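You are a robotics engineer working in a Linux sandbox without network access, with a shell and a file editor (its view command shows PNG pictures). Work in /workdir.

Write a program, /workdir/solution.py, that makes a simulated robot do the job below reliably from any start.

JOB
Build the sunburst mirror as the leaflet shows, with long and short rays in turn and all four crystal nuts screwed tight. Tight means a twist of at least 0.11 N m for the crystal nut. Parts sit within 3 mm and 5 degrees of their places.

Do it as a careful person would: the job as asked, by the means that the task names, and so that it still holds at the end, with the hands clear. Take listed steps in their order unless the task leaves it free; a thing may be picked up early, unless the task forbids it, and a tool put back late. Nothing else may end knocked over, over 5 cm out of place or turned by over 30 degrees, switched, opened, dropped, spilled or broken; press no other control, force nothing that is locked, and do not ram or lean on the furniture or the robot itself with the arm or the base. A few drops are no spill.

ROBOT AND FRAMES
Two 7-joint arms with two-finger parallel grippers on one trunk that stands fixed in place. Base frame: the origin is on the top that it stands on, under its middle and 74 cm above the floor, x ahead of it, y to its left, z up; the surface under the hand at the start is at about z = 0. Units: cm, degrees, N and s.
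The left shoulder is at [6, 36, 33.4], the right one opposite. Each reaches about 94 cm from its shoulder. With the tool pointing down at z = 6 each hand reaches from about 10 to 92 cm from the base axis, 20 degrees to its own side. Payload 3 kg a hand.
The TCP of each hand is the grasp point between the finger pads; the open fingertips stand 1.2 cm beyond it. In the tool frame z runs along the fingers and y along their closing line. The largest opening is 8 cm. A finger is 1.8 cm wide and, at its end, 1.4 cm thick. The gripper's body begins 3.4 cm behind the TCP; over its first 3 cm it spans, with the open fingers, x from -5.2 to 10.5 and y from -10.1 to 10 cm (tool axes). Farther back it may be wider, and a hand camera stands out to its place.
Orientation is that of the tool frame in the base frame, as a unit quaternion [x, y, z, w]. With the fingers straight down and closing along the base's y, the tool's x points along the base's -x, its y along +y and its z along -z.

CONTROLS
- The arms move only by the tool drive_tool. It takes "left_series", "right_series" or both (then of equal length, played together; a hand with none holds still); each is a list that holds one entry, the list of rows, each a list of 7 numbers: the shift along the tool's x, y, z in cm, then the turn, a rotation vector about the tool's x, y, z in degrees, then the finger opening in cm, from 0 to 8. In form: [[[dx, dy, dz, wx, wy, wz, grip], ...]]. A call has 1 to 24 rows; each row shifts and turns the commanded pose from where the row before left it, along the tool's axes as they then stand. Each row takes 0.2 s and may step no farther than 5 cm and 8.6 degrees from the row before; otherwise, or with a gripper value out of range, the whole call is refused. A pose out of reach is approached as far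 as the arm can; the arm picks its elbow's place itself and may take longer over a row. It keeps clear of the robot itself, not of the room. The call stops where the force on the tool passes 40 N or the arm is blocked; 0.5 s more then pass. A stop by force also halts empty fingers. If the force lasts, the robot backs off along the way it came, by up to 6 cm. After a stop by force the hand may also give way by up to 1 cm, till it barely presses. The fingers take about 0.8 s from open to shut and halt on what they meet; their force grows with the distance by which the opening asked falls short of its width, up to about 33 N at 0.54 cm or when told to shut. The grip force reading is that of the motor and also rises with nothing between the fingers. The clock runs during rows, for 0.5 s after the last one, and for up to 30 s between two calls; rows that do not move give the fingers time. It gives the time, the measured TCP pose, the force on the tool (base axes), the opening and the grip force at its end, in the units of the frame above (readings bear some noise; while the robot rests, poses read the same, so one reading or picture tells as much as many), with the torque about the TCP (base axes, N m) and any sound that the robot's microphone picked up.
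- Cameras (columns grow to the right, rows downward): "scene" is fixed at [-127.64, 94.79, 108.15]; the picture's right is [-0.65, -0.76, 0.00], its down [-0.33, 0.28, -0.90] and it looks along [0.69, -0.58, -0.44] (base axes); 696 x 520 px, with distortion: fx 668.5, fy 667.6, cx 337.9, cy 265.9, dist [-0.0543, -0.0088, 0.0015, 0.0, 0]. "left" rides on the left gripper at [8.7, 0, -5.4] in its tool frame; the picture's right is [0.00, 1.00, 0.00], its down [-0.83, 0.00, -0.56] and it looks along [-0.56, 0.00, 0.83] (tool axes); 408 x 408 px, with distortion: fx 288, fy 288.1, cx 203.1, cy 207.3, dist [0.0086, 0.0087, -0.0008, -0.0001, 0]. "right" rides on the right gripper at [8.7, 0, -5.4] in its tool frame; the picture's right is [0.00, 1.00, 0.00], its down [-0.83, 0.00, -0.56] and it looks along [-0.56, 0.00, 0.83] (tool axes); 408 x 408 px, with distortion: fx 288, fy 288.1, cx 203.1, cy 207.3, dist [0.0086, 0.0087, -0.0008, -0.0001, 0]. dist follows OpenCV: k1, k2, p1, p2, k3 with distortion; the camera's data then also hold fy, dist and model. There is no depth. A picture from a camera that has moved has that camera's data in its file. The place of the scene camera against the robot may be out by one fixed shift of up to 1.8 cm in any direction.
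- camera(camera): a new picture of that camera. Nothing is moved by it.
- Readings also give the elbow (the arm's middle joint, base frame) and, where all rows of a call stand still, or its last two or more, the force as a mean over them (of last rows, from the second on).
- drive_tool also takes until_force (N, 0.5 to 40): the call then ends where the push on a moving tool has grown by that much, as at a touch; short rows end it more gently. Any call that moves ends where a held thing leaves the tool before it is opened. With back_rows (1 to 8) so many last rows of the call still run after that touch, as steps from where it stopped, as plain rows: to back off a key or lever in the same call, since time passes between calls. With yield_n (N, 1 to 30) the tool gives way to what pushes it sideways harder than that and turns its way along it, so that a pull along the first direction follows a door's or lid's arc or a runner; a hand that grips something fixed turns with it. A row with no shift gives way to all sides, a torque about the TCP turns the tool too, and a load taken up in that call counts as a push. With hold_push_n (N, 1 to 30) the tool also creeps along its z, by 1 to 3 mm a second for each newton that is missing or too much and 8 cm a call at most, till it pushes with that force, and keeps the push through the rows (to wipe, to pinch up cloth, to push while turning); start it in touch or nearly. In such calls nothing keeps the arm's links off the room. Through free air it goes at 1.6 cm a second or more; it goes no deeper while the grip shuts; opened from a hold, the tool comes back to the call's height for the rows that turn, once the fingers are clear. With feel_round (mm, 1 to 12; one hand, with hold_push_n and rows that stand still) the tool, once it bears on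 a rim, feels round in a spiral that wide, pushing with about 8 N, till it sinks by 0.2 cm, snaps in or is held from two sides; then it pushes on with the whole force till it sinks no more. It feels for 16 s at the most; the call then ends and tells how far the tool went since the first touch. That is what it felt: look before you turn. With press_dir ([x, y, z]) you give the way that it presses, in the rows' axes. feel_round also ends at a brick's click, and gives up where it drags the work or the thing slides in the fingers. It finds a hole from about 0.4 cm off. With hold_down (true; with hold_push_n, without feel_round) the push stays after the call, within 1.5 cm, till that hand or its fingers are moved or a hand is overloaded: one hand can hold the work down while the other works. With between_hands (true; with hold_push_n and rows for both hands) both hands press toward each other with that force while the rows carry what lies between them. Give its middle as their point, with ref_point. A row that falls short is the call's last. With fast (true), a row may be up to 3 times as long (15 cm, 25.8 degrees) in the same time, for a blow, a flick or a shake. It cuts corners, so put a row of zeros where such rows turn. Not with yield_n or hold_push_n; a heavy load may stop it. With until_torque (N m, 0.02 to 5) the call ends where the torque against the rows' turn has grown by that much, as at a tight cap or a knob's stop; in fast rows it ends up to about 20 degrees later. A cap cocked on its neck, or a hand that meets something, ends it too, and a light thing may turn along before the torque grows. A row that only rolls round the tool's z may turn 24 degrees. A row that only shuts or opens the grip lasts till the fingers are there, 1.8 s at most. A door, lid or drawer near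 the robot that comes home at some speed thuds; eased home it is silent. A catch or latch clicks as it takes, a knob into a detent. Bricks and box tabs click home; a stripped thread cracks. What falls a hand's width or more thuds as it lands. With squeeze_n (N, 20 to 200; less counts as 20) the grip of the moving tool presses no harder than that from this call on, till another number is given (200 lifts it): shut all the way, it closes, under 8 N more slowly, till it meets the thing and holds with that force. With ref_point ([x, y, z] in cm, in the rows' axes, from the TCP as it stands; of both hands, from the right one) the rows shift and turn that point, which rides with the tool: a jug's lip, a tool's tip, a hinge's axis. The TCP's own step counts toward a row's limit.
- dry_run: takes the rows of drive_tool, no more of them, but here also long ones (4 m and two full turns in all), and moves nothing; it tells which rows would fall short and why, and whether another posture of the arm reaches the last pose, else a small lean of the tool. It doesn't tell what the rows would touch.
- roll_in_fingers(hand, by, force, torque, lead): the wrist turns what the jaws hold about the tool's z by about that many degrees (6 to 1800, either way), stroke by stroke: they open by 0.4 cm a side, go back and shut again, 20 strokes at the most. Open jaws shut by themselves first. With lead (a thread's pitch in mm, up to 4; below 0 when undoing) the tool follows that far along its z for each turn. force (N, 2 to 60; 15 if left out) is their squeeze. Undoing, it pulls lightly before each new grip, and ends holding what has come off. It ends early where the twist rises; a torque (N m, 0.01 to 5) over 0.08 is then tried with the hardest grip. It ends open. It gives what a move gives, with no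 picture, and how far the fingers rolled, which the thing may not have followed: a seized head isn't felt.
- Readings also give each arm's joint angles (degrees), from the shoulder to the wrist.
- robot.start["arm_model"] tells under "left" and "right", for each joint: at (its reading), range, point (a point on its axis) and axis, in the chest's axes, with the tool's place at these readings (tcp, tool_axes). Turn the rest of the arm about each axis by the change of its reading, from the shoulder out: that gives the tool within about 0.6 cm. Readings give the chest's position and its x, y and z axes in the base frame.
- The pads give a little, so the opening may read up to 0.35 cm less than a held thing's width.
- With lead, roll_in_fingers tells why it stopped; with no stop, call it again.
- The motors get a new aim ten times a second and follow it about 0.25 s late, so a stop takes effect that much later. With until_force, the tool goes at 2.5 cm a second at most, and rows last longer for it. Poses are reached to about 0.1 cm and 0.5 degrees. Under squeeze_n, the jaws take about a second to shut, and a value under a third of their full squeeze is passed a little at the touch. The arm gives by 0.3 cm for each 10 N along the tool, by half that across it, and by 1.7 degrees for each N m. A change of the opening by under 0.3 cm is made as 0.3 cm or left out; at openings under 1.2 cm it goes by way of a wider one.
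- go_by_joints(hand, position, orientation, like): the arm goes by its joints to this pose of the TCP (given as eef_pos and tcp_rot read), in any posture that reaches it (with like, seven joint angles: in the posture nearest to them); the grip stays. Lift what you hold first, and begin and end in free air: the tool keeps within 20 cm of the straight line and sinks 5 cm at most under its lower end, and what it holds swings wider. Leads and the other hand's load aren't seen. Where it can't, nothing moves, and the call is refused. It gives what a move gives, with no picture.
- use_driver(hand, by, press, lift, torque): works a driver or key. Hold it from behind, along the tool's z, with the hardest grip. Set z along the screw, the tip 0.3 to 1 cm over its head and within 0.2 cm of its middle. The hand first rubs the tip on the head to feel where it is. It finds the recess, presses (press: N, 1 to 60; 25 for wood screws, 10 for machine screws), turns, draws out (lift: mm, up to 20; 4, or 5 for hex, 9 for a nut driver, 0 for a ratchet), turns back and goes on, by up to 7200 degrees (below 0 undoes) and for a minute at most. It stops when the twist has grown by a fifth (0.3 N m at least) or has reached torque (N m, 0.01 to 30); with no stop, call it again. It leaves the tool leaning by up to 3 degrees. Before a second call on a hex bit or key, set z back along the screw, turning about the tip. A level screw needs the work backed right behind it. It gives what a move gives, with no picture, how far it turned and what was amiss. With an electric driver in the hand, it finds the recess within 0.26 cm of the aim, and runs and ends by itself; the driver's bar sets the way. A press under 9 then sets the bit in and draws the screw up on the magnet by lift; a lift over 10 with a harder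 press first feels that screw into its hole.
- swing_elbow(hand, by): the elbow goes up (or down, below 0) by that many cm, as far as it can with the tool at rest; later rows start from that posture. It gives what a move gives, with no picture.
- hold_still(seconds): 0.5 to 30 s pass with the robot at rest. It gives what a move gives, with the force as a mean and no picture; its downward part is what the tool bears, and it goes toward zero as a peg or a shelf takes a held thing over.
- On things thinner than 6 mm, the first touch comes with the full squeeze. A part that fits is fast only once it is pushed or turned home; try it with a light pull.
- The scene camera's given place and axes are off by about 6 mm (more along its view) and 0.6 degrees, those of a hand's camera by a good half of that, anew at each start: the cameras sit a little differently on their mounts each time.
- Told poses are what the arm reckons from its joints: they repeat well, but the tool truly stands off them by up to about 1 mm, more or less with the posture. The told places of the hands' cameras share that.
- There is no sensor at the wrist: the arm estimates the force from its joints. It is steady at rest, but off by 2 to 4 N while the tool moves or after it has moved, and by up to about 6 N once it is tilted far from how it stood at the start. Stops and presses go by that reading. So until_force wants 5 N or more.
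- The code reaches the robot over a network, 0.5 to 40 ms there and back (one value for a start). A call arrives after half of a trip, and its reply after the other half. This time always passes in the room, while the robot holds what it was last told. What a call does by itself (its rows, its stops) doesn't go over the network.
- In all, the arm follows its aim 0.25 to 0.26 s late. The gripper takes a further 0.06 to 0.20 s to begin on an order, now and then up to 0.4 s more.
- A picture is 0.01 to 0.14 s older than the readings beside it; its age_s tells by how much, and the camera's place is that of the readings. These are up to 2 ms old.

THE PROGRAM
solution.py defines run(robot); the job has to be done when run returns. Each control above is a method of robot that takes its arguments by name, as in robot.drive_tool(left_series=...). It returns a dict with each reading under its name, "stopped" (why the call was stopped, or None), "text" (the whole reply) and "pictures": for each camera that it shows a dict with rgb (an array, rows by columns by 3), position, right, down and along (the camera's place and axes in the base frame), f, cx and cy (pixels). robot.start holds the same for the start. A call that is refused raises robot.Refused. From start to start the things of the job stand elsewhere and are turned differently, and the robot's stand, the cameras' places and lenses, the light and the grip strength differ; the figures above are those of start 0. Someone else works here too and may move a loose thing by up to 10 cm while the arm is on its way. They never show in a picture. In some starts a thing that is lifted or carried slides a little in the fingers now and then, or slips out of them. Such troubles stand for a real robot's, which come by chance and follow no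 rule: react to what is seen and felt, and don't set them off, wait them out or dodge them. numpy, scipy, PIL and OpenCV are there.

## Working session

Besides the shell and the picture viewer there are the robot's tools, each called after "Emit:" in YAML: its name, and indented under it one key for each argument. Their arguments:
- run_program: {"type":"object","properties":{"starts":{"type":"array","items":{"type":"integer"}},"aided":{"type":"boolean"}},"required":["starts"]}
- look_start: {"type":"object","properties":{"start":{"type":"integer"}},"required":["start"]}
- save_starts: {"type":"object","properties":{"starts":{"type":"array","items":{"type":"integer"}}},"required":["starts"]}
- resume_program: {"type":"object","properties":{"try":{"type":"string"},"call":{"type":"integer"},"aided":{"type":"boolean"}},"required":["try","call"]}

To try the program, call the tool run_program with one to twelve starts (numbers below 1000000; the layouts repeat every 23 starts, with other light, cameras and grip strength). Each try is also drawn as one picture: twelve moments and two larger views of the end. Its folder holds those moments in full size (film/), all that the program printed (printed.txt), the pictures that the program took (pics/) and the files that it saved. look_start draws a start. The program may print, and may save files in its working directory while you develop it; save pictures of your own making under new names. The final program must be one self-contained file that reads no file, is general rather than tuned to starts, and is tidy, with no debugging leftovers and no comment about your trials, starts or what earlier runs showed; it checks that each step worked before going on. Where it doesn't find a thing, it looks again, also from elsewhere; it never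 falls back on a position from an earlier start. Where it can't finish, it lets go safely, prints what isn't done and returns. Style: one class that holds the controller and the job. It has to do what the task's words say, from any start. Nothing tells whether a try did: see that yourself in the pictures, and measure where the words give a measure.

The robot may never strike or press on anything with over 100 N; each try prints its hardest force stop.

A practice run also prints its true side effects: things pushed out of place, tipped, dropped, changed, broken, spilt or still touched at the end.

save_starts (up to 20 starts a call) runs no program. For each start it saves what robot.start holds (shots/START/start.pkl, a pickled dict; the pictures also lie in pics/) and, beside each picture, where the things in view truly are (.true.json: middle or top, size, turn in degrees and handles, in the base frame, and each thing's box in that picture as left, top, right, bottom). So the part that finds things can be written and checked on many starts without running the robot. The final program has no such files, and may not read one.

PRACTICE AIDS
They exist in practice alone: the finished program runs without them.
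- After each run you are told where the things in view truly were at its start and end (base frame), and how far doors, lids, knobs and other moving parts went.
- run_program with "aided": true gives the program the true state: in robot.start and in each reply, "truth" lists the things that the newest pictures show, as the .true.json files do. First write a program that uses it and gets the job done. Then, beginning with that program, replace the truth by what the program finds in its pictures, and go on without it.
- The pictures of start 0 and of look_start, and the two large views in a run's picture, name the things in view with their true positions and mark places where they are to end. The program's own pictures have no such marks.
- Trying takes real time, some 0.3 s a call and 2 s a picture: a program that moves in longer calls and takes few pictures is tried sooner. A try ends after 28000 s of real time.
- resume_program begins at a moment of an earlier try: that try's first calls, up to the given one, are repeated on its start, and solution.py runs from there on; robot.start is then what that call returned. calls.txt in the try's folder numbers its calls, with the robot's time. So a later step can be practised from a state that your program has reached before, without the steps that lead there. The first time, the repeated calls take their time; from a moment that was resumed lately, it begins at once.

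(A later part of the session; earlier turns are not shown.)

```bash
cd /workdir && cat src/f_job.py | sed -n 900,1125p
```

```text
                self.search(self.hand)
            if self.suits(self.disc.pose, room, 1.3):
                self.spot = levelled(self.disc.pose)
            elif self.spot is None or not self.suits(self.spot, room):
                self.spot = self.choose_spot(room)
            blockers = self.in_the_way()
            if blockers:
                if self.pick(min(blockers, key=self.effort)):
                    self.park()
            elif distance(self.spot, self.disc.pose) > 0.01:
                self.slide_disc()
                self.find_disc()
            else:
                return
        raise RuntimeError("no room could be made for the mirror")

    def effort(self, part):
        """How awkward it is to fetch a loose part."""
        return next(self.free_grasps(part, self.obstacles([part])), (NO_GRASP,))[0] + 0.2 * distance(part.pose, self.hand)

    # -------------------------------------------------------------- building

    def free_seats(self):
        """The free seats for the held part that the hand has room at, the handiest first."""
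        part, heights = self.held, self.obstacles(self.assembly())
        wrist, options = polar(self.arm, self.hand)[3], []
        for seat in seats(part.kind):
            goal = self.above(seat, 0)
            if any(other.kind == part.kind and distance(other.seat, seat) < 1 for other in self.fitted):
                continue
            if part.kind == "mirror" and min(distance(goal, self.disc.pose @ stud_at(a)) for a in STUD_ANGLES) < 3.6:
                continue
            if self.is_free([goal, raised(goal, 4)], heights, APPROACH_OPENING[part.kind]):
                options.append((abs(polar(self.arm, goal)[3] - wrist / 2), seat))
        return [seat for _, seat in sorted(options, key=lambda option: option[0])]

    def above(self, seat, height):
        """The hand's pose that holds its part so high above a seat."""
        return raised(self.disc.pose @ seat, height) @ np.linalg.inv(self.held.grip)

    def line_up(self, seat, height, tolerance):
        """Steer the held part by sight until it stands right above its seat. False if that fails."""
        for _ in range(4):
            view = self.look()
            if not (self.measure_held(view) and self.track_disc(view)):
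                return False
            miss = offset(raised(self.disc.pose @ seat, height), self.hand @ self.held.grip)
            if np.linalg.norm(miss[:2]) < tolerance and abs(miss[2]) < 0.3 and np.linalg.norm(miss[3:]) < 1.5:
                return True
            self.move(self.above(seat, height), 1.5)
            tolerance += 0.05
        return False

    def sink(self, seat):
        """Lower the lined-up part onto its seat, feeling for the way in if it hangs. False if it doesn't get there."""
        part = self.held
        rest, slack = THREAD_LENGTH if part.kind == "nut" else 0, SEAT_SLACK[part.kind]

        def is_down():
            return offset(self.disc.pose @ seat, self.hand @ part.grip)[2] - rest < slack

        stops = [self.above(seat, rest - 0.08)]
        if part.kind in GEM_AT:
            stops[:0] = self.above(seat @ HUB_CLEARANCE, 1.1), self.above(seat, 0.95)
        self.drive(through(self.hand, *stops, step=0.08), 0.17, until_force=7.0)
        if not (is_down() or self.slipped):
            self.drive([self.hand], rests=4, hold_push_n=6.0, feel_round=2.5,
                       press_dir=(-(self.hand @ HAND_TO_TOOL)[2, :3]).tolist())
            slack += 0.03
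        return is_down() and not self.slipped and (part.kind == "nut" or self.is_seated(self.look(), part.kind, seat))

    def turn_nut(self, nut, turns):
        """Turn the nut between the fingers, by some turns at the most. True as soon as it holds the twist."""
        station = self.hand
        for _ in range(turns):
            self.call("roll_in_fingers", hand=self.side, by=360.0, force=15.0, torque=TWIST, lead=10 * THREAD_PITCH)
            self.opening = APPROACH_OPENING["nut"]
            nut.turned += abs(self.reading["fingers rolled"])
            if self.reading["stopped"]:
                return "twist" in self.reading["stopped"]
            self.move(pose(*station[:2, 3], self.nut_station(nut)[2, 3], yaw_of(self.hand)))
        return False

    def nut_station(self, nut):
        """Where the hand stands to turn a nut on its stud, with the fingertips above the bezel."""
        return raised(self.disc.pose @ nut.seat, NUT_GRIP + max(0.1, THREAD_LENGTH - THREAD_PITCH * nut.turned / 360))

    def tighten(self, nut):
        """Turn a nut until it holds the twist. True if it did so without having moved."""
        bearing, heights = polar(self.arm, self.nut_station(nut))[1], self.obstacles(self.assembly())
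        goals = [pose(*self.nut_station(nut)[:3, 3], bearing + self.arm.sense * turn) for turn in (0, 45, -45, 90)]
        if not self.approach(((True, raised(goal, 3), goal) for goal in goals
                              if self.is_free([goal], heights, APPROACH_OPENING["nut"])), APPROACH_OPENING["nut"]):
            return False
        if not self.track_disc(self.look()):
            self.find_disc()
            return False
        goal, before = pose(*self.nut_station(nut)[:3, 3], yaw_of(self.hand)), nut.turned
        holds = self.move(raised(goal, 2.5)) and self.lower(goal) and self.turn_nut(nut, 3)
        self.move(raised(self.hand, 3), 2.5)
        return holds and nut.turned - before < 40

    def tighten_nuts(self):
        """Go over the nuts crosswise until all four, one after the other, hold the twist without moving."""
        nuts = sorted((part for part in self.fitted if part.kind == "nut"), key=lambda nut: yaw_of(nut.seat))
        in_a_row = 0
        for nut in [nuts[index] for index in (0, 2, 1, 3)] * 6:
            in_a_row = in_a_row + 1 if self.tighten(nut) else 0
            if in_a_row == len(nuts):
                return
        raise RuntimeError("the nuts would not get tight")

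    def put_in(self):
        """Put the held part on its seat and check that it sits there."""
        part = self.held
        if not holds_well(part):
            return self.park()
        if part.kind in GEM_AT:
            outsides, high, close, aside = (2.5, 0), 1.8, 1.55, HUB_CLEARANCE
        else:
            outsides, high = (0,), STUD_TOP + 1.0 - seats(part.kind)[0][2, 3]
            close, aside = high - 0.55, np.eye(4)
        entries = [(seat, seat @ pose(x=outside)) for seat in self.free_seats() for outside in outsides]
        chosen = self.approach(((seat, entry), self.above(entry, high), self.above(seat, 0), self.above(seat, HOVER))
                               for seat, entry in entries)
        if not self.still_held():
            return
        if chosen is None:
            return self.park()
        seat, entry = chosen
        if self.line_up(entry, high, 0.4):
            for _ in range(2):
                self.move(self.above(seat @ aside, close), 1.5)
                if self.slipped or not self.line_up(seat @ aside, close, 0.12):
                    break
                if self.sink(seat):
                    part.seat, part.turned = seat, 0
                    self.fitted.append(part)
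                    if part.kind == "nut":
                        self.turn_nut(part, LOOSE_TURNS)
                    self.release()
                    return self.check_seated(part)
            if not self.slipped:
                self.move(raised(self.hand, high + 1 - offset(self.disc.pose @ seat, self.hand @ part.grip)[2]), 1.0)
        if self.still_held():
            self.park()
        self.find_disc()

    def is_seated(self, view, kind, seat):
        """Whether a picture shows a part on its seat."""
        hub = carry(self.disc.pose, prism(((HUB_RADIUS, 0), (HUB_RADIUS, HUB_TOP))))
        fit = fit_edges([view], kind, self.disc.pose @ seat, (0.3, 0.3, 0.03, 0.2, 0.2, 3), (7, 4, 2.5, 2),
                        [hub] if kind in GEM_AT else ())
        return fit.quality > 0.55 and distance(fit.pose, self.disc.pose @ seat) < 0.27

    def check_seated(self, part):
        view = self.look()
        if not (self.track_disc(view) and self.is_seated(view, part.kind, part.seat)):
            self.inspect([part])

    def inspect(self, parts):
        """Look at fitted parts from above. Those that aren't on their seats count as loose again, and are looked for."""
        for height, turn in ((18, 0), (18, 40), (18, -40), (24, 0)):
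            view = self.look_down_on(self.disc.pose, height, turn)
            if view is not None and self.track_disc(view):
                parts = [part for part in parts if not self.is_seated(view, part.kind, part.seat)]
            else:
                self.find_disc()
            if not parts:
                return True
        self.fitted = without(self.fitted, *parts)
        self.search(self.disc.pose)
        return False

    def add(self, kind):
        """Take a step toward bringing a part of a kind to its place. Stray parts are cleared up first."""
        if kind in GEM_AT:
            self.place_disc()
        if not self.all_known():
            self.search(self.hand)
        parts = [part for part in self.loose if part.stray] or [part for part in self.loose if part.kind == kind]
        if self.pick(min(parts, key=self.effort)):
            self.put_in()

    def lacking(self):
        """The kinds of parts that are still to be put in, in the leaflet's order."""
        return [kind for kind, count in KIT.items() if sum(part.kind == kind for part in self.fitted) < count]

    def build(self):
        self.choose_arm()
        self.survey()
        self.calibrate_close()
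        self.place_disc()
        self.calibrate_close()
        in_vain = 0
        while self.lacking():
            kind, count = self.lacking()[0], len(self.fitted)
            if in_vain > 20:
                raise RuntimeError(f"a {kind} would not go in")
            if kind != "mirror" or self.inspect(self.fitted):
                self.add(kind)
            in_vain = 0 if len(self.fitted) > count else in_vain + 1
        self.tighten_nuts()

    def withdraw(self):
        """Put down what the hand still holds, and lift it clear."""
        if self.held:
            self.lower(raised(self.hand, -self.hand[2, 3]))
            self.release()
        if self.ground is not None:
            self.rise()


def run(robot):
    builder = SunburstBuilder(robot)
    try:
        builder.build()
    except (RuntimeError, robot.Refused) as trouble:
        undone = [f"{kind} fitting" for kind in builder.lacking()] + ["nut tightening"]
        print(f"Stopped because {trouble}. Not done: {', '.join(undone)}.")
    builder.withdraw()
```

```bash
cd /workdir && cat src/c_vision.py
```

```text
# -------------------------------------------------------------------- vision

def make_view(picture, hand, opening):
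    """A picture with its camera's data, its colour features and a mask of what the fingers leave clear."""
    left, _, right = np.linalg.svd(np.array([picture["right"], picture["down"], picture["along"]], float).T)
    told = pose(*picture["position"])
    told[:3, :3] = left @ right
    rgb = np.asarray(picture["rgb"], np.float32)
    red, green, blue = np.log(cv2.GaussianBlur(rgb, (0, 0), 1.0) + 4).transpose(2, 0, 1)
    sharp = cv2.GaussianBlur(rgb, (0, 0), 0.7)
    grey = sharp.mean(2, keepdims=True)
    view = SimpleNamespace(told=told, camera=told, hand=hand, opening=opening, size=rgb.shape[:2],
                           focal=np.array([picture["f"], picture.get("fy", picture["f"])]),
                           centre=np.array([picture["cx"], picture["cy"]]),
                           distortion=picture.get("dist", (0, 0, 0, 0, 0)),
                           image=grey + 2 * (sharp - grey),
                           tones=np.dstack([blue - red, green - (red + blue) / 2, green]))
    set_mount(view, np.eye(4))
    return view


def set_mount(view, error):
    view.camera = view.told @ error
    view.clear = ~covered(view, [carry(view.hand, corners) for corners in finger_solids(view.opening)], 4)


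def finger_solids(opening):
    half = opening / 2
    tip = box((-1.0, 1.0), (half - 0.1, half + 1.45), (-1.25, 1.0))
    shank = np.vstack([box((-1.0, 1.0), (half + 0.6, half + 1.7), [0.6]),
                       box((-1.3, 1.3), (half + 0.6, half + 3.3), [3.6])])
    return [corners * [1, side, 1] for corners in (tip, shank) for side in (1, -1)]


def project(view, points):
    seen = (np.asarray(points) - view.camera[:3, 3]) @ view.camera[:3, :3]
    depth = np.maximum(seen[..., 2], 1e-3)
    x, y = np.clip(seen[..., 0] / depth, -3, 3), np.clip(seen[..., 1] / depth, -3, 3)
    k1, k2, p1, p2, k3 = view.distortion
    square = np.minimum(x * x + y * y, 1.5)
    gain = 1 + square * (k1 + square * (k2 + square * k3))
    return np.stack([x * gain + 2 * p1 * x * y + p2 * (square + 2 * x * x),
                     y * gain + p1 * (square + 2 * y * y) + 2 * p2 * x * y], -1) * view.focal + view.centre


def in_frame(view, pixels, margin):
    return ((pixels > margin) & (pixels < np.array(view.size)[::-1] - margin)).all(-1)


def sample(image, pixels, outside=0.0):
    """Interpolated values of an image at an array of pixel positions."""
    flat = np.float32(pixels).reshape(-1, 2)
    padded = np.vstack([flat, np.zeros((1000 - len(flat) % 1000, 2), np.float32)]).reshape(-1, 1000, 2)
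    values = cv2.remap(np.float32(image), padded, None, cv2.INTER_LINEAR, borderValue=(outside,) * 4)
    return values.reshape(-1, *image.shape[2:])[:len(flat)].reshape(np.shape(pixels)[:-1] + image.shape[2:])


def disk(radius):
    return cv2.getStructuringElement(cv2.MORPH_ELLIPSE, (2 * round(radius) + 1,) * 2)


def covered(view, bodies, margin=0):
    """Mask of the pixels on which convex bodies lie."""
    mask = np.zeros(view.size, np.uint8)
    for corners in bodies:
        cv2.fillConvexPoly(mask, cv2.convexHull(np.int32(project(view, corners).round())), 1)
    return cv2.dilate(mask, disk(margin)) > 0


def placed_solids(parts):
    return [carry(part.pose, corners) for part in parts for corners in solids(part.kind)]


def table_tone(views):
    """The commonest colour in pictures that look down on the table."""
    tones = np.vstack([view.tones[::3, ::3][view.clear[::3, ::3]] for view in views])
    tones = tones[tones[:, 0] > np.percentile(tones[:, 0], 95) - 0.1]
    return np.median(tones, 0)


def ramp(values, zero, one):
    return np.clip((values - zero) / (one - zero), 0, 1)


def classify(view, tone):
    """Give a view maps, from 0 to 1, of the colours that matter, as they differ from the table's.

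    Silver and crystal may mirror the table, so "filled" also takes in what is hemmed by sharp edges.
    """
    blueness, greenness, light = (view.tones - np.float32(tone)).transpose(2, 0, 1)
    blue = ramp(blueness, 0.1, 0.22)
    solid = np.maximum.reduce([ramp(blueness, -0.075, -0.135), blue, ramp(abs(greenness), 0.05, 0.1)])
    if (solid < 0.2).mean() > 0.05:
        light = light - np.median(light[solid < 0.2])
    pink = ramp(greenness, -0.17, -0.27)
    warm = ramp(blueness, -0.3, -0.45) * (1 - pink)
    grey = solid * (1 - warm) * (1 - pink) * (1 - blue)
    slope = np.linalg.norm(np.hypot(*np.gradient(cv2.GaussianBlur(view.image, (0, 0), 0.7), axis=(0, 1))), axis=2)
    grain = np.percentile(slope, 35)
    outlined = cv2.morphologyEx(ramp(slope, 3 * grain + 2, 4 * grain + 5), cv2.MORPH_CLOSE,
                                disk(0.7 * view.focal[0] / view.camera[2, 3]))
    filled = np.maximum(solid, cv2.erode(outlined, disk(2)))
    view.maps = dict(table=1 - solid, solid=solid, bare=1 - filled, filled=filled, blue=blue, pink=pink, warm=warm,
                     grey=grey, dark=grey * ramp(light, -0.1, -0.35))


def colour_at(view, colour, points, hidden=None):
    """Values of a colour map at points in space; NaN where they can't be seen."""
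    visible = view.clear if hidden is None else view.clear & ~hidden
    return sample(np.where(visible, view.maps[colour], np.nan), project(view, points), np.nan)


def share(values, axis=-1):
    """Mean of the values that were seen; 0 where fewer than half were."""
    seen = np.isfinite(values)
    return np.where(seen.mean(axis) >= 0.5, np.nansum(values, axis) / np.maximum(seen.sum(axis), 1), 0)


def ground_grid(view, z, cell, reach=36.0):
    """Points of a level grid around the spot that the camera looks at."""
    eye, along = view.camera[:3, 3], view.camera[:3, 2]
    middle = eye + along * (z - eye[2]) / along[2]
    steps = np.arange(-1, 1, cell / min(reach, 1.1 * eye[2] + 4)) * min(reach, 1.1 * eye[2] + 4)
    return np.stack(np.broadcast_arrays(middle[0] + steps[:, None], middle[1] + steps[None], z), -1)


def ring_kernel(inner, outer, cell):
    """Equal weights for the cells of a ring, and each cell's bearing from its middle."""
    steps = np.arange(-int(outer / cell) - 1, int(outer / cell) + 2) * cell
    radius = np.hypot(steps[:, None], steps[None])
    kernel = np.float32((radius >= inner) & (radius <= outer))
    return kernel / kernel.sum(), np.arctan2(steps[None], steps[:, None])


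def weighted(values, kernel):
    return cv2.filter2D(np.float32(values), -1, np.float32(kernel), borderType=cv2.BORDER_CONSTANT)


def ring_share(values, inner, outer, cell):
    """For each cell of a grid, the mean over a ring around it, where half of the ring was seen."""
    kernel = ring_kernel(inner, outer, cell)[0]
    seen = weighted(np.isfinite(values), kernel)
    return np.where(seen > 0.5, weighted(np.nan_to_num(values), kernel) / np.maximum(seen, 0.5), 0)


def peaks(score, least, apart):
    """Indices of the local maxima of a grid, best first."""
    score, found = score.copy(), []
    while score.max() > least and len(found) < 30:
        row, column = np.unravel_index(score.argmax(), score.shape)
        found.append((row, column))
        score[max(0, row - apart):row + apart + 1, max(0, column - apart):column + apart + 1] = -np.inf
    return found


# Round parts are told by the colours of rings around their middle: (colour,
# inner radius, outer radius, least share). Each list begins with the height.
RING_PATTERNS = {
    "disc": (0.5, ("dark", 7.8, 9.8, 0.45), ("table", 10.8, 12.0, 0.35), ("solid", 0, 9.8, 0.75),
             ("warm", 2.5, 6.2, 0.25)),
    "mirror": (0.7, ("warm", 4.0, 5.1, 0.7), ("table", 5.9, 6.8, 0.55), ("solid", 0, 3.3, 0.55)),
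    "bezel": (0.8, ("warm", 5.0, 6.9, 0.3), ("solid", 5.0, 6.9, 0.8), ("table", 0, 3.7, 0.7),
              ("table", 7.9, 8.8, 0.5)),
    "nut": (2.1, ("filled", 0, 0.85, 0.7), ("grey", 0, 0.85, 0.2), ("table", 1.45, 2.0, 0.55),
            ("bare", 1.7, 2.5, 0.45)),
}


def find_round(view, kind, hidden=None):
    """Rough poses of round parts of one kind."""
    z, *pattern = RING_PATTERNS[kind]
    cell = 0.125 if kind == "nut" else 0.2
    grid = ground_grid(view, z, cell)
    score, good = 0, True
    for colour, inner, outer, least in pattern:
        part = ring_share(colour_at(view, colour, grid, hidden), inner, outer, cell)
        score, good = score + part, good & (part > least)
    return [pose(*grid[index][:2]) for index in peaks(score * good, 0.1, int(pattern[0][2] * 2 / cell))]


def find_rays(view, kind):
    """Rough poses of rays: a gem of the right colour, with a bar of the right length leading from it."""
    cell, gem = 0.125, GEM_AT[kind]
    grid = ground_grid(view, 0.7, cell)
    colour = colour_at(view, GEM_COLOUR[kind], grid)
    score = ring_share(colour, 0.35, 0.8, cell) - ring_share(colour, 1.2, 1.7, cell)
    along = np.linspace(RAY_START + 0.3, gem - 1.2, 24)
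    bar = box(along, (-0.15, 0.15), [0.7]) - [gem, 0, 0]
    flanks = np.vstack([box(along, (-1.5, 1.5), [0.6]), box([RAY_START - 1.0], np.linspace(-0.5, 0.5, 12), [0.6])])
    flanks -= [gem, 0, 0]
    yaws = np.arange(0, 360, 1.5)
    turns = Rotation.from_euler("z", yaws[:, None], degrees=True).as_matrix().transpose(0, 2, 1)
    found = []
    for index in peaks(score, 0.2, 10):
        middle = grid[index] * [1, 1, 0]
        filled, solid, warm = (share(colour_at(view, colour, middle + bar @ turns)) for colour in ("filled", "solid", "warm"))
        beside, fringe = (share(colour_at(view, colour, middle + flanks @ turns)) for colour in ("solid", "filled"))
        gold = warm if kind == "long ray" else -warm
        fit = filled + 0.25 * solid + 0.5 * gold - 0.25 * (beside + fringe)
        best = ndimage.uniform_filter1d(fit, 7, mode="wrap").argmax()
        if filled[best] > 0.7 and gold[best] > -0.4 and beside[best] < 0.45:
            found.append(pose(*middle[:2], 0, yaws[best]) @ pose(x=-gem))
    return found


def edge_profiles(view, edges, place, steps, hidden):
    """Strength of the picture's edges across a model's edges: (usable, pixels, normals, strengths)."""
    points = carry(place, edges[:, :3])
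    pixels = project(view, points)
    tangents = project(view, points + 0.01 * edges[:, 3:] @ place[:3, :3].T) - pixels
    normals = tangents[:, ::-1] * [1, -1] / np.maximum(np.linalg.norm(tangents, axis=1, keepdims=True), 1e-9)
    visible = view.clear if hidden is None else view.clear & ~hidden
    usable = (sample(visible, pixels) > 0.99) & in_frame(view, pixels, 6)
    line = pixels[:, None] + normals[:, None] * steps[:, None]
    change = sample(view.image, line + 0.7 * normals[:, None]) - sample(view.image, line - 0.7 * normals[:, None])
    return usable, pixels, normals, np.linalg.norm(change, axis=-1)


def eye_in(view, place):
    return np.linalg.solve(place, view.camera[:, 3])[:3]


def pixels_per_cm(view, place):
    return view.focal[0] / np.linalg.norm(eye_in(view, place))


def edge_score(view, kind, place, hidden=None):
    """How well the edges of a part show at a pose."""
    usable, _, _, strength = edge_profiles(view, edges_of(kind, eye_in(view, place)), place,
                                           np.array([-1.0, 0.0, 1.0]), hidden)
    return np.minimum(strength.max(1), 12 if kind.endswith("nut") else 30)[usable].sum() / (usable.sum() + 5)


def best_match(view, kind, places, hidden=None):
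    return max(places, key=lambda place: edge_score(view, kind, place, hidden))


def match_edges(view, edges, place, reach, hidden):
    """Pair a model's edge points with edges in a picture: (count in view, points, pixels, normals)."""
    steps = np.arange(-reach - 0.5, reach + 0.75, 0.5)
    usable, pixels, normals, strength = edge_profiles(view, edges, place, steps, hidden)
    before, here, after = strength[:, :-2], strength[:, 1:-1], strength[:, 2:]
    merit = np.where((here >= before) & (here > after) & (here > 5),
                     np.sqrt(here) * (1 - 0.5 * (steps[1:-1] / (reach + 0.5)) ** 2), 0)
    index = np.arange(len(edges)), merit.argmax(1)
    shift = steps[index[1] + 1] + 0.25 * (before - after)[index] / np.minimum((before - 2 * here + after)[index], -1e-6)
    found = usable & (merit[index] > 0)
    return usable.sum(), edges[found, :3], (pixels + normals * shift[:, None])[found], normals[found]


def fit_edges(views, kind, start, spread, reaches=(6, 4, 2.5, 2), hiding=(), riders=(), mount=None):
    """Fit a part's edges to pictures.

    spread says how far the pose may be off along and about the part's own axes. hiding lists bodies that
    may stand in front of it. riders are things that sit on the part, as (kind, seats, hiding). If the camera's
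    mount error is given, that is fitted as well. The result holds the pose, the mount error, the count of
    edge points in view and the share of them that were found.
    """
    spread = np.r_[spread, 0.4, 0.4, 0.8, 0.5, 0.5, 0.5] if mount is not None else np.array(spread, float)
    change = np.zeros(6) if mount is None else np.r_[np.zeros(6), offset(np.eye(4), mount)]
    layers = [(view, name, seats, covered(view, bodies, 2)) for view in views
              for name, seats, bodies in [(kind, [np.eye(4)], hiding), *riders] if seats]

    def settle(values):
        if mount is not None:
            for view in views:
                view.camera = view.told @ nudge(values[6:])
        return start @ nudge(values)

    def misses(values):
        place = settle(values)
        return np.concatenate([((project(view, carry(place, points)) - targets) * normals).sum(1)
                               for view, _, points, targets, normals in matches])

    for reach in reaches:
        place, matches = settle(change), []
        for view, name, seats, hidden in layers:
            edges = np.vstack([moved(edges_of(name, eye_in(view, place @ seat)), seat) for seat in seats])
            matches.append((view, *match_edges(view, edges, place, reach, hidden)))
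        for _ in range(4):
            miss = misses(change)
            slopes = np.stack([(misses(change + step) - miss) * 1e3 for step in np.eye(len(change)) * 1e-3], 1)
            scale = max(0.5, reach / 4)
            weight = 1 / (1 + (miss / scale) ** 2) / (3 * scale) ** 2
            change -= np.linalg.solve(slopes.T @ (slopes * weight[:, None]) + np.diag(spread ** -2.0),
                                      slopes.T @ (miss * weight) + change * spread ** -2.0)
    count = sum(match[1] for match in matches)
    return SimpleNamespace(pose=settle(change), count=count, quality=(abs(misses(change)) < 1.2).sum() / max(count, 10),
                           mount=None if mount is None else nudge(change[6:]))


def first_good(fits):
    """The first of a series of fits that is beyond doubt; failing that, the best. Ties go to the earlier one."""
    best = next(fits)
    while best.quality < 0.85 and (fit := next(fits, None)):
        if fit.quality > best.quality + 0.05:
            best = fit
    return best


TURN_PERIOD = {"disc": 30, "bezel": 90, "nut": 45}


def orient_bezel(view, place):
    """The turn of the bezel at which its holes show, with plain metal instead of crystals on both sides."""
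    roughness = np.minimum(np.hypot(*np.gradient(view.image, axis=(0, 1))).sum(2), 25)
    roughness[~view.clear] = np.nan
    rim, plain = ring(BEZEL_HOLE, BEZEL_FLOOR, 12), box((-0.35, 0, 0.35), (-0.85, -0.65, 0.65, 0.85), [BEZEL_FLOOR])
    turns, scores = [place @ pose(yaw=angle) for angle in np.arange(0, 90, 1.5)], []
    for turned in turns:
        holes = np.array([carry(turned @ stud_at(angle), np.vstack([rim, plain])) for angle in STUD_ANGLES])
        values = sample(roughness, project(view, holes), np.nan)
        scores.append(np.sum(share(values[:, :len(rim)]) - 1.5 * share(values[:, len(rim):])))
    return turns[np.argmax(scores)]


def fit_rough(view, kind, place, hiding=(), height_spread=0.01):
    """Sharpen the rough pose of a part that lies on the table."""
    hidden, scale, reaches = covered(view, hiding, 2), pixels_per_cm(view, place), (3, 2, 2)
    if kind == "nut":
        shifts = box(np.linspace(-0.9, 0.9, 10), np.linspace(-0.9, 0.9, 10), [0])
        place = best_match(view, kind, [place @ pose(*shift) for shift in shifts], hidden)
        reaches = (max(1.2, 0.15 * scale), 1.5, 1.5)
    elif kind in GEM_AT:
        place = fit_edges([view], kind, place, (0.05, 1, 0.01, 0.01, 0.01, 8), (6, 3), hiding).pose
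        place = best_match(view, kind, [place @ pose(x=shift) for shift in np.arange(-0.72, 0.73, 0.08)], hidden)
    if kind not in GEM_AT:
        first = reaches[:2] if kind == "nut" else (0.35 * scale + 1, 3)
        place = fit_edges([view], kind, place, (1, 1, height_spread, 0.01, 0.01, 0.01), first, hiding).pose
    if kind == "bezel":
        place = orient_bezel(view, place)
    elif kind in TURN_PERIOD:
        turns = [place @ pose(yaw=angle) for angle in np.linspace(0, TURN_PERIOD[kind], 15, endpoint=False)]
        place = best_match(view, kind, turns, hidden)
    return fit_edges([view], kind, place, (1, 1, height_spread, 0.01, 0.01, 8), reaches, hiding)


def calibrate(views, place, mount):
    """Fit the camera's mount error and the disc's pose to pictures of the bare disc, taking in one at a time."""
    for count in range(1, len(views) + 1):
        fit = fit_edges(views[:count], "disc", levelled(place), (1, 1, 0.01, 0.01, 0.01, 8), (10, 7, 5, 3, 2, 2),
                        mount=mount)
        place, mount = fit.pose, fit.mount
    return fit


def presence(view, part, others=()):
    """How well a part's shape stands out from the table: 1 at best; None where the view can't tell."""
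    bodies = placed_solids([part])
    scale = pixels_per_cm(view, part.pose)
    inside = covered(view, bodies)
    around = covered(view, bodies, round(0.8 * scale) + 1) & ~covered(view, bodies, round(0.2 * scale) + 1)
    if part.kind == "bezel":
        hole = covered(view, [carry(part.pose, ring(BEZEL_INNER - 0.2, 0.3))])
        inside &= ~hole
        around |= hole & covered(view, [carry(part.pose, ring(WALL_INNER - 0.2, WALL_TOP))])
    visible = view.clear & ~covered(view, placed_solids(others), 2)
    framed = min(in_frame(view, project(view, points), 2).mean() for points in (np.vstack(bodies), footprint(part)))
    if framed < 0.8 or (inside & visible).sum() < 0.7 * inside.sum() or (around & visible).sum() < 20:
        return None
    return view.maps["filled"][inside & visible].mean() - view.maps["solid"][around & visible].mean()


def find_parts(views, kind, others=()):
    """Parts of one kind that lie on the table and agree with all the views."""
    sightings = []
    hiding = placed_solids(others)
    for view in views:
        rough = find_rays(view, kind) if kind in GEM_AT else find_round(view, kind, covered(view, hiding, 1))
        for place in rough:
            if (presence(view, new_part(kind, place), others) or 0) > 0.4:
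                fit = fit_rough(view, kind, place, hiding)
                part = new_part(kind, levelled(fit.pose))
                part.quality, part.score = fit.quality, presence(view, part, others) or 0
                sightings.append(part)
    found = []
    for part in sorted(sightings, key=lambda part: -part.quality - part.score):
        if part.quality > 0.5 and all(distance(part.pose, other.pose) > 1.4 for other in found):
            scores = [score for score in (presence(view, part, others) for view in views) if score is not None]
            part.score = np.mean(scores) if scores else 0
            if part.score > 0.6:
                found.append(part)
    return found


# A stray part is spotted by a round landmark on it: (its middle, its radius).
LANDMARKS = {"mirror": ((0, 0, FLANGE_TOP), FLANGE_RADIUS), "bezel": ((0, 0, WALL_TOP), WALL_OUTER),
             "nut": ((0, 0, NUT_MIDDLE), NUT_FLAT), "lying nut": ((0, 0, NUT_FLAT), NUT_FLAT),
             **{kind: ((gem, 0, 0.7), 0.75) for kind, gem in GEM_AT.items()}}


def roundness(view, grid, radius, cell, hidden):
    """For each cell of a grid, how well the picture's edges follow a circle around it."""
    pixels = project(view, grid)
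    down, across = np.gradient(sample(view.image, pixels), axis=(0, 1))
    edges = ((down + 1j * across) ** 2).sum(2) * (sample(view.clear & ~hidden, pixels) > 0.99) * in_frame(view, pixels, 3)
    edges /= abs(edges) + 8
    kernel, bearing = ring_kernel(radius - 0.15, radius + 0.15, cell)
    return weighted(edges.real, kernel * np.cos(2 * bearing)) + weighted(edges.imag, kernel * np.sin(2 * bearing))


def find_landmarks(views, kind, middle, others):
    """Points in space around a spot at which the views agree on a landmark that belongs to no known part."""
    (*_, lowest), radius = LANDMARKS["lying nut" if kind == "nut" else kind]
    cell, heights = 0.125, lowest + np.arange(0, 4.5, 0.35)
    steps = np.arange(-20, 20, cell)
    grid = carry(levelled(middle), box(steps, steps, [0])).reshape(len(steps), len(steps), 3)
    known = [placed_solids([part])[-1] for part in others if part.kind.endswith(kind)]
    scores = np.zeros((len(heights), *grid.shape[:2]))
    for view in views:
        hidden = covered(view, known, 3)
        for score, z in zip(scores, heights):
            if kind in GEM_AT:
                colour = colour_at(view, GEM_COLOUR[kind], grid + [0, 0, z], hidden)
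                score += ring_share(colour, 0, radius, cell) - ring_share(colour, 1.2, 1.7, cell) - 0.003 * z
            else:
                score += roundness(view, grid + [0, 0, z], radius, cell, hidden) - 0.003 * z
    return [grid[index] + [0, 0, heights[scores[:, index[0], index[1]].argmax()]]
            for index in peaks(scores.max(0), 0.07 * len(views), 12)]


def fit_stray(views, kind, start):
    """Fit a part that may be tilted and lie on others; a ray may also be on its side."""
    tipped = (2, 5) if kind in GEM_AT else (2, 2) if kind.endswith("nut") else (6, 6)
    reaches = [max(1.5, length * pixels_per_cm(views[0], start)) for length in (0.5, 0.3, 0.15, 0.08)]
    return max((fit_edges(views, shape, start, (0.5, 0.5, 0.3, *tipped, 8), reaches)
                for shape in [kind] + ["ray on its side"] * (kind in GEM_AT)), key=lambda fit: fit.quality)


def stray_at(views, kind, point):
    """The part of a kind that fits best around a landmark."""
    options = []
    for name in [kind] + ["lying nut"] * (kind == "nut"):
        yaws = range(0, TURN_PERIOD.get(name, 360), {"mirror": 360, "nut": 15, "lying nut": 10}.get(name, 2))
        starts = [pose(*point, yaw, pitch) @ pose(*np.negative(LANDMARKS[name][0]))
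                  for yaw in yaws for pitch in (range(-12, 25, 6) if kind in GEM_AT else [0])]
        starts = [start for start in starts if start[2, 3] > -0.6]
        starts.sort(key=lambda place: -sum(edge_score(view, name, place) for view in views))
        options += [(fit_stray(views, name, start), name) for start in starts[:4]]
    fit, name = max(options, key=lambda option: option[0].count * (option[0].quality - 0.5))
    part = new_part(name, fit.pose, stray=True)
    part.quality = fit.quality
    return part


def roll_of(view, ray):
    """0 if a ray's gem faces up. If not, the side of the ray to which it has to be rolled: 1 or -1."""
    along = np.linspace(-1.5, 1.5, 25) + GEM_AT[ray.kind]
    right, middle, left = (share(colour_at(view, GEM_COLOUR[ray.kind], carry(ray.pose, box(along, [y], [0.8]))))
                           for y in (-0.35, 0, 0.35))
    return 0 if min(right, middle, left) > 0.15 else 1 if right > left else -1


def orient_bare_disc(views, place):
    """Of the twelve turns that fit the disc's slots, the one that also fits its studs."""
    turns = [place @ pose(yaw=angle) for angle in range(0, 360, 30)]
    return max(turns, key=lambda turned: sum(stud_feet(view, turned) for view in views))


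def stud_feet(view, place):
    """How little of the wedges' brass shows where the studs should stand."""
    feet = carry(place, ring(STUD_CIRCLE, WEDGE_TOP + 0.2, 4, phase=STUD_ANGLES[0]))
    return np.median(sample(view.tones[..., 0], project(view, feet)))


def orient_disc(view, place, fitted):
    """Sharpen a rough pose of the disc. Its rays give the turn; of equal turns, the least is taken."""
    rays = [part for part in fitted if part.kind in GEM_AT]
    if not rays:
        return orient_bare_disc([view], levelled(fit_rough(view, "disc", place).pose))
    middle = [carry(place, prism(((WALL_OUTER + 0.5, 0), (WALL_OUTER + 0.5, STUD_TOP))))]
    place = fit_edges([view], "disc", place, (1, 1, 0.01, 0.01, 0.01, 0.01), (8, 5, 3), middle).pose
    scores = {}
    for angle in range(-180, 180):
        turned = place @ pose(yaw=angle)
        gems = [share(colour_at(view, GEM_COLOUR[ray.kind],
                                carry(turned @ ray.seat, ring(0.65, 0.8, 8, x=GEM_AT[ray.kind])))) for ray in rays]
        scores[angle] = np.mean(gems) - abs(angle) / 600 + (stud_feet(view, turned) if len(rays) == len(fitted) else 0)
    return levelled(place @ pose(yaw=max(scores, key=scores.get)))
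```

```bash
cd /workdir && cat src/b_kit.py src/d_map.py; find runs -name views.pkl | xargs ls -la | head -30; du -sh runs
```

```text
# ----------------------------------------------------- the parts of the kit

PLATE_RADIUS, PLATE_TOP = 10.2, 0.59
HUB_RADIUS, HUB_TOP = 4.05, 1.93
SLOT_HALF_WIDTH, WEDGE_RADIUS, WEDGE_TOP = 0.773, 6.6, 1.34
PIN_CIRCLE = 5.3
STUD_CIRCLE, STUD_RADIUS, STUD_TOP = 5.7, 0.25, 3.48
STUD_ANGLES = (15, 105, 195, 285)
RAY_START, RAY_END, RAY_HALF_WIDTH, RAY_TOP, RAY_HOLE = -1.09, 4.39, 0.7, 1.2, 0.335
GEM_AT = {"long ray": 9.9, "short ray": 6.9}
GEM_COLOUR = {"long ray": "pink", "short ray": "blue"}
FLANGE_RADIUS, FLANGE_TOP, RIM_INNER, RIM_OUTER, RIM_TOP = 5.37, 0.3, 4.07, 4.32, 1.62
BEZEL_INNER, BEZEL_FLOOR, BEZEL_HOLE, WALL_INNER, WALL_OUTER, WALL_TOP = 4.55, 0.4, 0.35, 6.8, 7.12, 1.58
HOLLOWS = {"mirror": (RIM_INNER, RIM_TOP - FLANGE_TOP), "bezel": (WALL_INNER, WALL_TOP - BEZEL_FLOOR)}
NUT_CONE = ((0.94, 0.0), (0.6, 1.2))
NUT_CRYSTAL = ((0.65, 1.2), (1.17, 1.68), (1.17, 2.5), (0.62, 3.1))
NUT_MIDDLE, NUT_FLAT = 2.1, 1.08
THREAD_PITCH, THREAD_LENGTH = 0.08, 0.45
KIT = {"long ray": 6, "short ray": 6, "mirror": 1, "bezel": 1, "nut": 4}
LEAFLET_WIDTH, LEAFLET_SLOPE, LEAFLET_TOP = 42.0, 1.9, 28.0


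def new_part(kind, place, stray=False):
    """A stray part has fallen: it may lie tilted or on top of others. A nut on its side is a "lying nut"."""
    return SimpleNamespace(kind=kind, pose=place, stray=stray, rolled=0)


def without(parts, *left_out):
    return [part for part in parts if not any(part is other for other in left_out)]


def stud_at(angle):
    return pose(yaw=angle) @ pose(x=STUD_CIRCLE)


def solids(kind):
    """Convex bodies, as corner lists, that together hold a part."""
    if kind in GEM_AT:
        gem = GEM_AT[kind]
        return [box((RAY_START, RAY_END), (-RAY_HALF_WIDTH, RAY_HALF_WIDTH), (0, RAY_TOP)),
                np.vstack([box([RAY_END], (-0.6, 0.6), (0, 0.6)), box([gem], (-0.3, 0.3), (0, 0.4))]),
                prism(((0.78, 0.4), (0.78, 0.8), (0.4, 1.1)), 8, x=gem)]
    if kind == "mirror":
        return [prism(((FLANGE_RADIUS, 0), (FLANGE_RADIUS, FLANGE_TOP), (RIM_OUTER, RIM_TOP)))]
    if kind == "bezel":
        return [prism(((WALL_OUTER + 0.1, 0), (WALL_OUTER + 0.1, WALL_TOP)), 36)]
    if kind == "nut":
        return [prism(NUT_CONE, 16), prism(NUT_CRYSTAL, 8)]
    if kind == "lying nut":
        return [carry(pose(-NUT_MIDDLE, 0, NUT_FLAT, pitch=90) @ pose(yaw=22.5), corners) for corners in solids("nut")]
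    return [prism(((PLATE_RADIUS, 0), (PLATE_RADIUS, PLATE_TOP)), 36),
            prism(((WEDGE_RADIUS + 0.1, 0), (WEDGE_RADIUS + 0.1, HUB_TOP)))] + [
        carry(stud_at(angle), prism(((STUD_RADIUS, 0), (STUD_RADIUS, STUD_TOP)), 8)) for angle in STUD_ANGLES]


# An edge is an array of rows (point, tangent). The functions below give the
# edges of a part that show well from the point "eye", all in the part's frame.

def line_edge(start, end, count):
    start, end = np.array(start, float), np.array(end, float)
    points = start + (np.arange(count)[:, None] + 0.5) / count * (end - start)
    return np.hstack([points, np.tile(end - start, (count, 1))])


def round_edge(radius, z, count, x=0.0, y=0.0):
    """A circle that runs anticlockwise; a negative radius makes it run clockwise."""
    points = ring(abs(radius), z, count, x, y)
    return np.hstack([points, np.cross([0, 0, np.sign(radius)], points - [x, y, z])])


def brink(edge, eye):
    """That share of a level edge whose side face, to its right, is turned away from the eye."""
    return edge[(np.cross(edge[:, 3:], [0, 0, 1]) * (eye - edge[:, :3])).sum(1) < 0]


def front(edge, eye):
    return edge[(np.cross(edge[:, 3:], [0, 0, 1]) * (eye - edge[:, :3])).sum(1) > 0]


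def outline(corners, eye, spacing=0.25):
    """Silhouette of a convex body."""
    axes = np.linalg.svd((corners.mean(0) - eye)[None])[2]
    seen = (corners - eye) @ axes.T
    hull = corners[cv2.convexHull(np.float32(seen[:, 1:] / seen[:, :1]), returnPoints=False)[:, 0]]
    return np.vstack([line_edge(start, end, max(1, round(np.linalg.norm(end - start) / spacing)))
                      for start, end in zip(hull, np.roll(hull, -1, 0))])


def moved(edge, place):
    return np.hstack([carry(place, edge[:, :3]), edge[:, 3:] @ place[:3, :3].T])


def disc_edges(eye):
    edges = [brink(round_edge(PLATE_RADIUS, PLATE_TOP, 120), eye), round_edge(HUB_RADIUS, HUB_TOP, 96)]
    wedge = np.vstack([line_edge([4.4, SLOT_HALF_WIDTH, WEDGE_TOP], [6.4, SLOT_HALF_WIDTH, WEDGE_TOP], 5),
                       line_edge([6.4, -SLOT_HALF_WIDTH, WEDGE_TOP], [4.4, -SLOT_HALF_WIDTH, WEDGE_TOP], 5)])
    back = line_edge([WEDGE_RADIUS, -0.75, WEDGE_TOP], [WEDGE_RADIUS, 0.75, WEDGE_TOP], 4)
    slot = np.vstack([wedge, moved(back, pose(yaw=15))])
    return np.vstack(edges + [brink(moved(slot, pose(yaw=angle)), eye) for angle in range(0, 360, 30)])


def stud_edges(eye):
    profile = (STUD_RADIUS, STUD_TOP - 0.9), (STUD_RADIUS, STUD_TOP - 0.14), (STUD_RADIUS - 0.09, STUD_TOP)
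    edge = outline(prism(profile, 12), eye, 0.12)
    return edge[edge[:, 2] > STUD_TOP - 0.85]


def ray_edges(kind, eye):
    half, top = RAY_HALF_WIDTH, RAY_TOP
    ends = [line_edge([RAY_START, half - 0.1, z], [RAY_START, 0.1 - half, z], 6) for z in (top, 0)]
    gem = round_edge(0.75, 0.7, 16, x=GEM_AT[kind])
    return np.vstack([line_edge([RAY_START, -half, top], [RAY_END, -half, top], 18),
                      line_edge([RAY_END, half, top], [RAY_START, half, top], 18),
                      ends[0], front(ends[1], eye), round_edge(-RAY_HOLE, top, 16),
                      gem[gem[:, 0] > GEM_AT[kind] - 0.4]])


def side_edges(eye):
    """A ray that lies on its side."""
    return outline(box((RAY_START, RAY_END), (-RAY_TOP / 2, RAY_TOP / 2), (0, 2 * RAY_HALF_WIDTH)), eye, 0.3)


def mirror_edges(eye):
    flange = round_edge(FLANGE_RADIUS, FLANGE_TOP, 72)
    hidden = np.linalg.norm((flange[:, :3] + (eye - flange[:, :3]) * (RIM_TOP - FLANGE_TOP)
                             / (eye[2] - FLANGE_TOP))[:, :2], axis=1) < RIM_OUTER + 0.15
    return np.vstack([flange[~hidden], front(round_edge(FLANGE_RADIUS, 0.0, 72), eye),
                      brink(round_edge(RIM_OUTER, RIM_TOP, 72), eye),
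                      brink(round_edge(-RIM_INNER, RIM_TOP, 72), eye)])


def bezel_edges(eye):
    floor = np.vstack([round_edge(-BEZEL_INNER, BEZEL_FLOOR, 90), front(round_edge(-BEZEL_INNER, 0.0, 90), eye)]
                      + [round_edge(-BEZEL_HOLE, BEZEL_FLOOR, 14, *stud_at(angle)[:2, 3]) for angle in STUD_ANGLES])
    rise = (WALL_TOP - floor[:, 2:3]) / (eye[2] - floor[:, 2:3])
    hidden = np.linalg.norm((floor[:, :3] + (eye - floor[:, :3]) * rise)[:, :2], axis=1) > WALL_INNER - 0.05
    return np.vstack([floor[~hidden], brink(round_edge(WALL_OUTER, WALL_TOP, 120), eye),
                      brink(round_edge(-WALL_INNER, WALL_TOP, 120), eye)])


def nut_edges(eye):
    cone, crystal = (outline(corners, eye, 0.2) for corners in solids("nut"))
    rise = (1.7 - cone[:, 2:3]) / (eye[2] - cone[:, 2:3])
    hidden = np.linalg.norm((cone[:, :3] + (eye - cone[:, :3]) * rise)[:, :2], axis=1) < 1.2
    return np.vstack([cone[~hidden], crystal[crystal[:, 2] > 1.6]])


def lying_nut_edges(eye):
    cone, crystal = (outline(corners, eye, 0.2) for corners in solids("lying nut"))
    sight = cone[:, :3] - eye
    aside = np.linalg.norm(np.cross(sight, [0, 0, NUT_FLAT] - eye), axis=1) / np.linalg.norm(sight, axis=1)
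    return np.vstack([cone[aside > 1.2], crystal[crystal[:, 0] > -0.6]])


def edges_of(kind, eye):
    if kind in GEM_AT:
        return ray_edges(kind, eye)
    return {"disc": disc_edges, "stud": stud_edges, "ray on its side": side_edges, "mirror": mirror_edges,
            "bezel": bezel_edges, "nut": nut_edges, "lying nut": lying_nut_edges}[kind](eye)


# ---------------------------------------------------------------- the height map

CELL, TALL = 0.25, 99.0
MAP_CORNER, MAP_SHAPE = np.array([-25.0, -130.0]), (460, 1040)


def map_points(z=0.0):
    rows, columns = np.indices(MAP_SHAPE)
    return np.stack([MAP_CORNER[0] + rows * CELL, MAP_CORNER[1] + columns * CELL, np.full(MAP_SHAPE, z)], -1)


def map_cells(points):
    cells = np.clip(np.round((np.asarray(points)[..., :2] - MAP_CORNER) / CELL), 0, np.array(MAP_SHAPE) - 1)
    return cells[..., 0].astype(int), cells[..., 1].astype(int)


def carve_heights(views, parts):
    """Upper bounds on the height of everything but the parts: space is free where the table shows through it.

    Glare hides the colours, so it passes for the table only far from anything unknown.
    """
    masks = []
    for view in views:
        known = covered(view, placed_solids(parts), 6)
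        unknown = cv2.medianBlur(np.uint8((view.maps["filled"] > 0.5) & view.clear & ~known), 5)
        glare = (view.image.min(2) > 235) & (cv2.distanceTransform(1 - unknown, cv2.DIST_L2, 5) < 45)
        free = cv2.medianBlur(np.uint8(((view.maps["table"] > 0.3) & ~glare | known) & view.clear), 5)
        _, labels, stats, _ = cv2.connectedComponentsWithStats(free)
        masks.append((free > 0) & (stats[labels, cv2.CC_STAT_AREA] > 2500))
    heights = np.full(MAP_SHAPE, TALL)
    for z in (0, 1, 2, 3, 4, 5, 6, 8, 10, 12, 14, 17, 20):
        unproven = heights == TALL
        points = map_points(z)[unproven]
        free = np.any([sample(mask, project(view, points)) > 0.9 for view, mask in zip(views, masks)], 0)
        heights[unproven] = np.where(free, z, TALL)
    heights = cv2.morphologyEx(heights, cv2.MORPH_OPEN, np.ones((3, 3), np.uint8))
    for leaflet in find_leaflets(heights):
        heights = lean_leaflet(heights, leaflet)
    return heights


def with_robot(heights, bases):
    """Draw in the robot's mast, which looks like the table, and the bases of its arms."""
    x, y, _ = map_points().transpose(2, 0, 1)
    for base in bases:
        away = np.hypot(x - base[0, 3], y - base[1, 3])
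        heights = np.where((away < 11) & (x > base[0, 3] - 2), np.minimum(heights, 2), heights)
        heights[away < 8.25] = 14
        heights[away < 6] = TALL
    heights[np.hypot(np.maximum(x, 0), y) < 5.5] = 10
    heights[np.hypot(np.maximum(x + 2, 0), y) < 3] = TALL
    return heights


def find_leaflets(heights):
    """Poses of the middles of the leaflets' feet: straight edges of their width with bare table before them."""
    taken, half = np.float32(heights > 0), LEAFLET_WIDTH / 2
    span = np.linspace(1 - half, half - 1, 21)
    behind, before = box((0.8, 2.0, 5.0), span, [0]), box((-0.8, -1.6), span, [0])
    beside = box((1.0, 2.0), (-half - 0.8, half + 0.8), [0])
    border = map_points()[cv2.morphologyEx(taken, cv2.MORPH_GRADIENT, np.ones((2, 2))) > 0]
    border = border[(border[:, 0] > 30) & (border[:, 0] < 65)]
    candidates = []
    for yaw in range(-30, 31, 2):
        inside, ahead, aside = (taken[map_cells(border[:, None] + carry(pose(yaw=yaw), points))].mean(1)
                                for points in (behind, before, beside))
        score = inside - ahead - 0.05 * aside
        candidates += [(score[index], yaw, border[index]) for index in np.flatnonzero(score > 0.88)]
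    leaflets = []
    for _, yaw, middle in sorted(candidates, key=lambda candidate: -candidate[0]):
        foot = pose(*middle, yaw)
        if all(distance(foot, other) > half for other in leaflets):
            edge = carry(np.linalg.inv(foot), border)
            edge = edge[(abs(edge[:, 0]) < 1.2) & (abs(edge[:, 1]) < half - 3)]
            slope, depth = np.polyfit(edge[:, 1], edge[:, 0], 1)
            leaflets.append(foot @ pose(x=depth - CELL / 2, yaw=-np.degrees(slope)))
    return leaflets


def lean_leaflet(heights, leaflet):
    """A leaflet leans back, which leaves room above its foot that no view from the front can prove."""
    depth, side, _ = carry(np.linalg.inv(leaflet), map_points()).transpose(2, 0, 1)
    sheet = (depth > -1) & (depth < 22) & (abs(side) < LEAFLET_WIDTH / 2 + 2) & (heights > 0)
    return np.where(sheet, np.clip(depth * LEAFLET_SLOPE + 0.8, 0, LEAFLET_TOP), heights)


def heights_of(parts, hollow=False):
    """A map of some parts. Mirror and bezel are solid in it, unless their hollows are asked for."""
    heights = np.zeros(MAP_SHAPE)
    for part in parts:
        for corners in placed_solids([part]):
            cells = np.int32(np.stack(map_cells(corners)[::-1], 1))
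            left, top, width, height = cv2.boundingRect(cells)
            tops = cv2.fillConvexPoly(np.zeros((height, width)), cv2.convexHull(cells - cells.min(0)), corners[:, 2].max())
            if hollow and part.kind in HOLLOWS:
                radius, depth = HOLLOWS[part.kind]
                cv2.circle(tops, (width // 2, height // 2), int(radius / CELL) - 1, tops.max() - depth, -1)
            window = heights[top:top + height, left:left + width]
            np.maximum(window, tops, out=window)
    return heights


def grown(heights, margin):
    return cv2.dilate(heights, disk(margin / CELL))


def room_around(taken):
    """For each cell of the map, the distance to the nearest one that is taken."""
    return cv2.distanceTransform(np.uint8(~taken), cv2.DIST_L2, 5) * CELL

-rw-r--r-- 1 agent agent  8511479 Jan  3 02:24 runs/009_start4/views.pkl
-rw-r--r-- 1 agent agent 23565862 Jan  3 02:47 runs/010_start0/views.pkl
-rw-r--r-- 1 agent agent 26574474 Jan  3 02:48 runs/010_start4/views.pkl
-rw-r--r-- 1 agent agent  4533671 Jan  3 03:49 runs/012_start0/views.pkl
-rw-r--r-- 1 agent agent  9040910 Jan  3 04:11 runs/013_start0/views.pkl
-rw-r--r-- 1 agent agent 10015428 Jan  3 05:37 runs/014_start1/views.pkl
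-rw-r--r-- 1 agent agent 20046954 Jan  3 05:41 runs/014_start12/views.pkl
-rw-r--r-- 1 agent agent 29084305 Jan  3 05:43 runs/014_start15/views.pkl
-rw-r--r-- 1 agent agent 16534894 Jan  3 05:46 runs/014_start17/views.pkl
-rw-r--r-- 1 agent agent  9511711 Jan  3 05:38 runs/014_start20/views.pkl
-rw-r--r-- 1 agent agent 29583052 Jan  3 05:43 runs/014_start21/views.pkl
-rw-r--r-- 1 agent agent 12021033 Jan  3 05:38 runs/014_start8/views.pkl
-rw-r--r-- 1 agent agent        5 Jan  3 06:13 runs/015_start0/views.pkl
-rw-r--r-- 1 agent agent  7001481 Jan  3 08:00 runs/016_start39/views.pkl
-rw-r--r-- 1 agent agent 37123102 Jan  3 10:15 runs/017_start39/views.pkl
-rw-r--r-- 1 agent agent 24044980 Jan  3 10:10 runs/017_start49/views.pkl
-rw-r--r-- 1 agent agent 29093487 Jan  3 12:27 runs/021_start101/views.pkl
-rw-r--r-- 1 agent agent 33120521 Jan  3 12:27 runs/021_start107/views.pkl
-rw-r--r-- 1 agent agent 17545734 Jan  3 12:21 runs/021_start113/views.pkl
-rw-r--r-- 1 agent agent 19054474 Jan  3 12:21 runs/021_start44/views.pkl
-rw-r--r-- 1 agent agent 32122490 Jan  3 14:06 runs/022_start101/views.pkl
-rw-r--r-- 1 agent agent 33121078 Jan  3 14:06 runs/022_start104/views.pkl
-rw-r--r-- 1 agent agent 18554464 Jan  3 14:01 runs/022_start107/views.pkl
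-rw-r--r-- 1 agent agent 27155242 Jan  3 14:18 runs/023_start101/views.pkl
-rw-r--r-- 1 agent agent 27155242 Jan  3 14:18 runs/023_start107/views.pkl
-rw-r--r-- 1 agent agent 27155266 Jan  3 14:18 runs/023_start110/views.pkl
-rw-r--r-- 1 agent agent 12524985 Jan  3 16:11 runs/025_start100/views.pkl
-rw-r--r-- 1 agent agent 24095747 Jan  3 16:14 runs/025_start106/views.pkl
-rw-r--r-- 1 agent agent 21572425 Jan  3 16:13 runs/025_start111/views.pkl
-rw-r--r-- 1 agent agent 36596049 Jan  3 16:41 runs/026_start100/views.pkl
2.1G	runs
```

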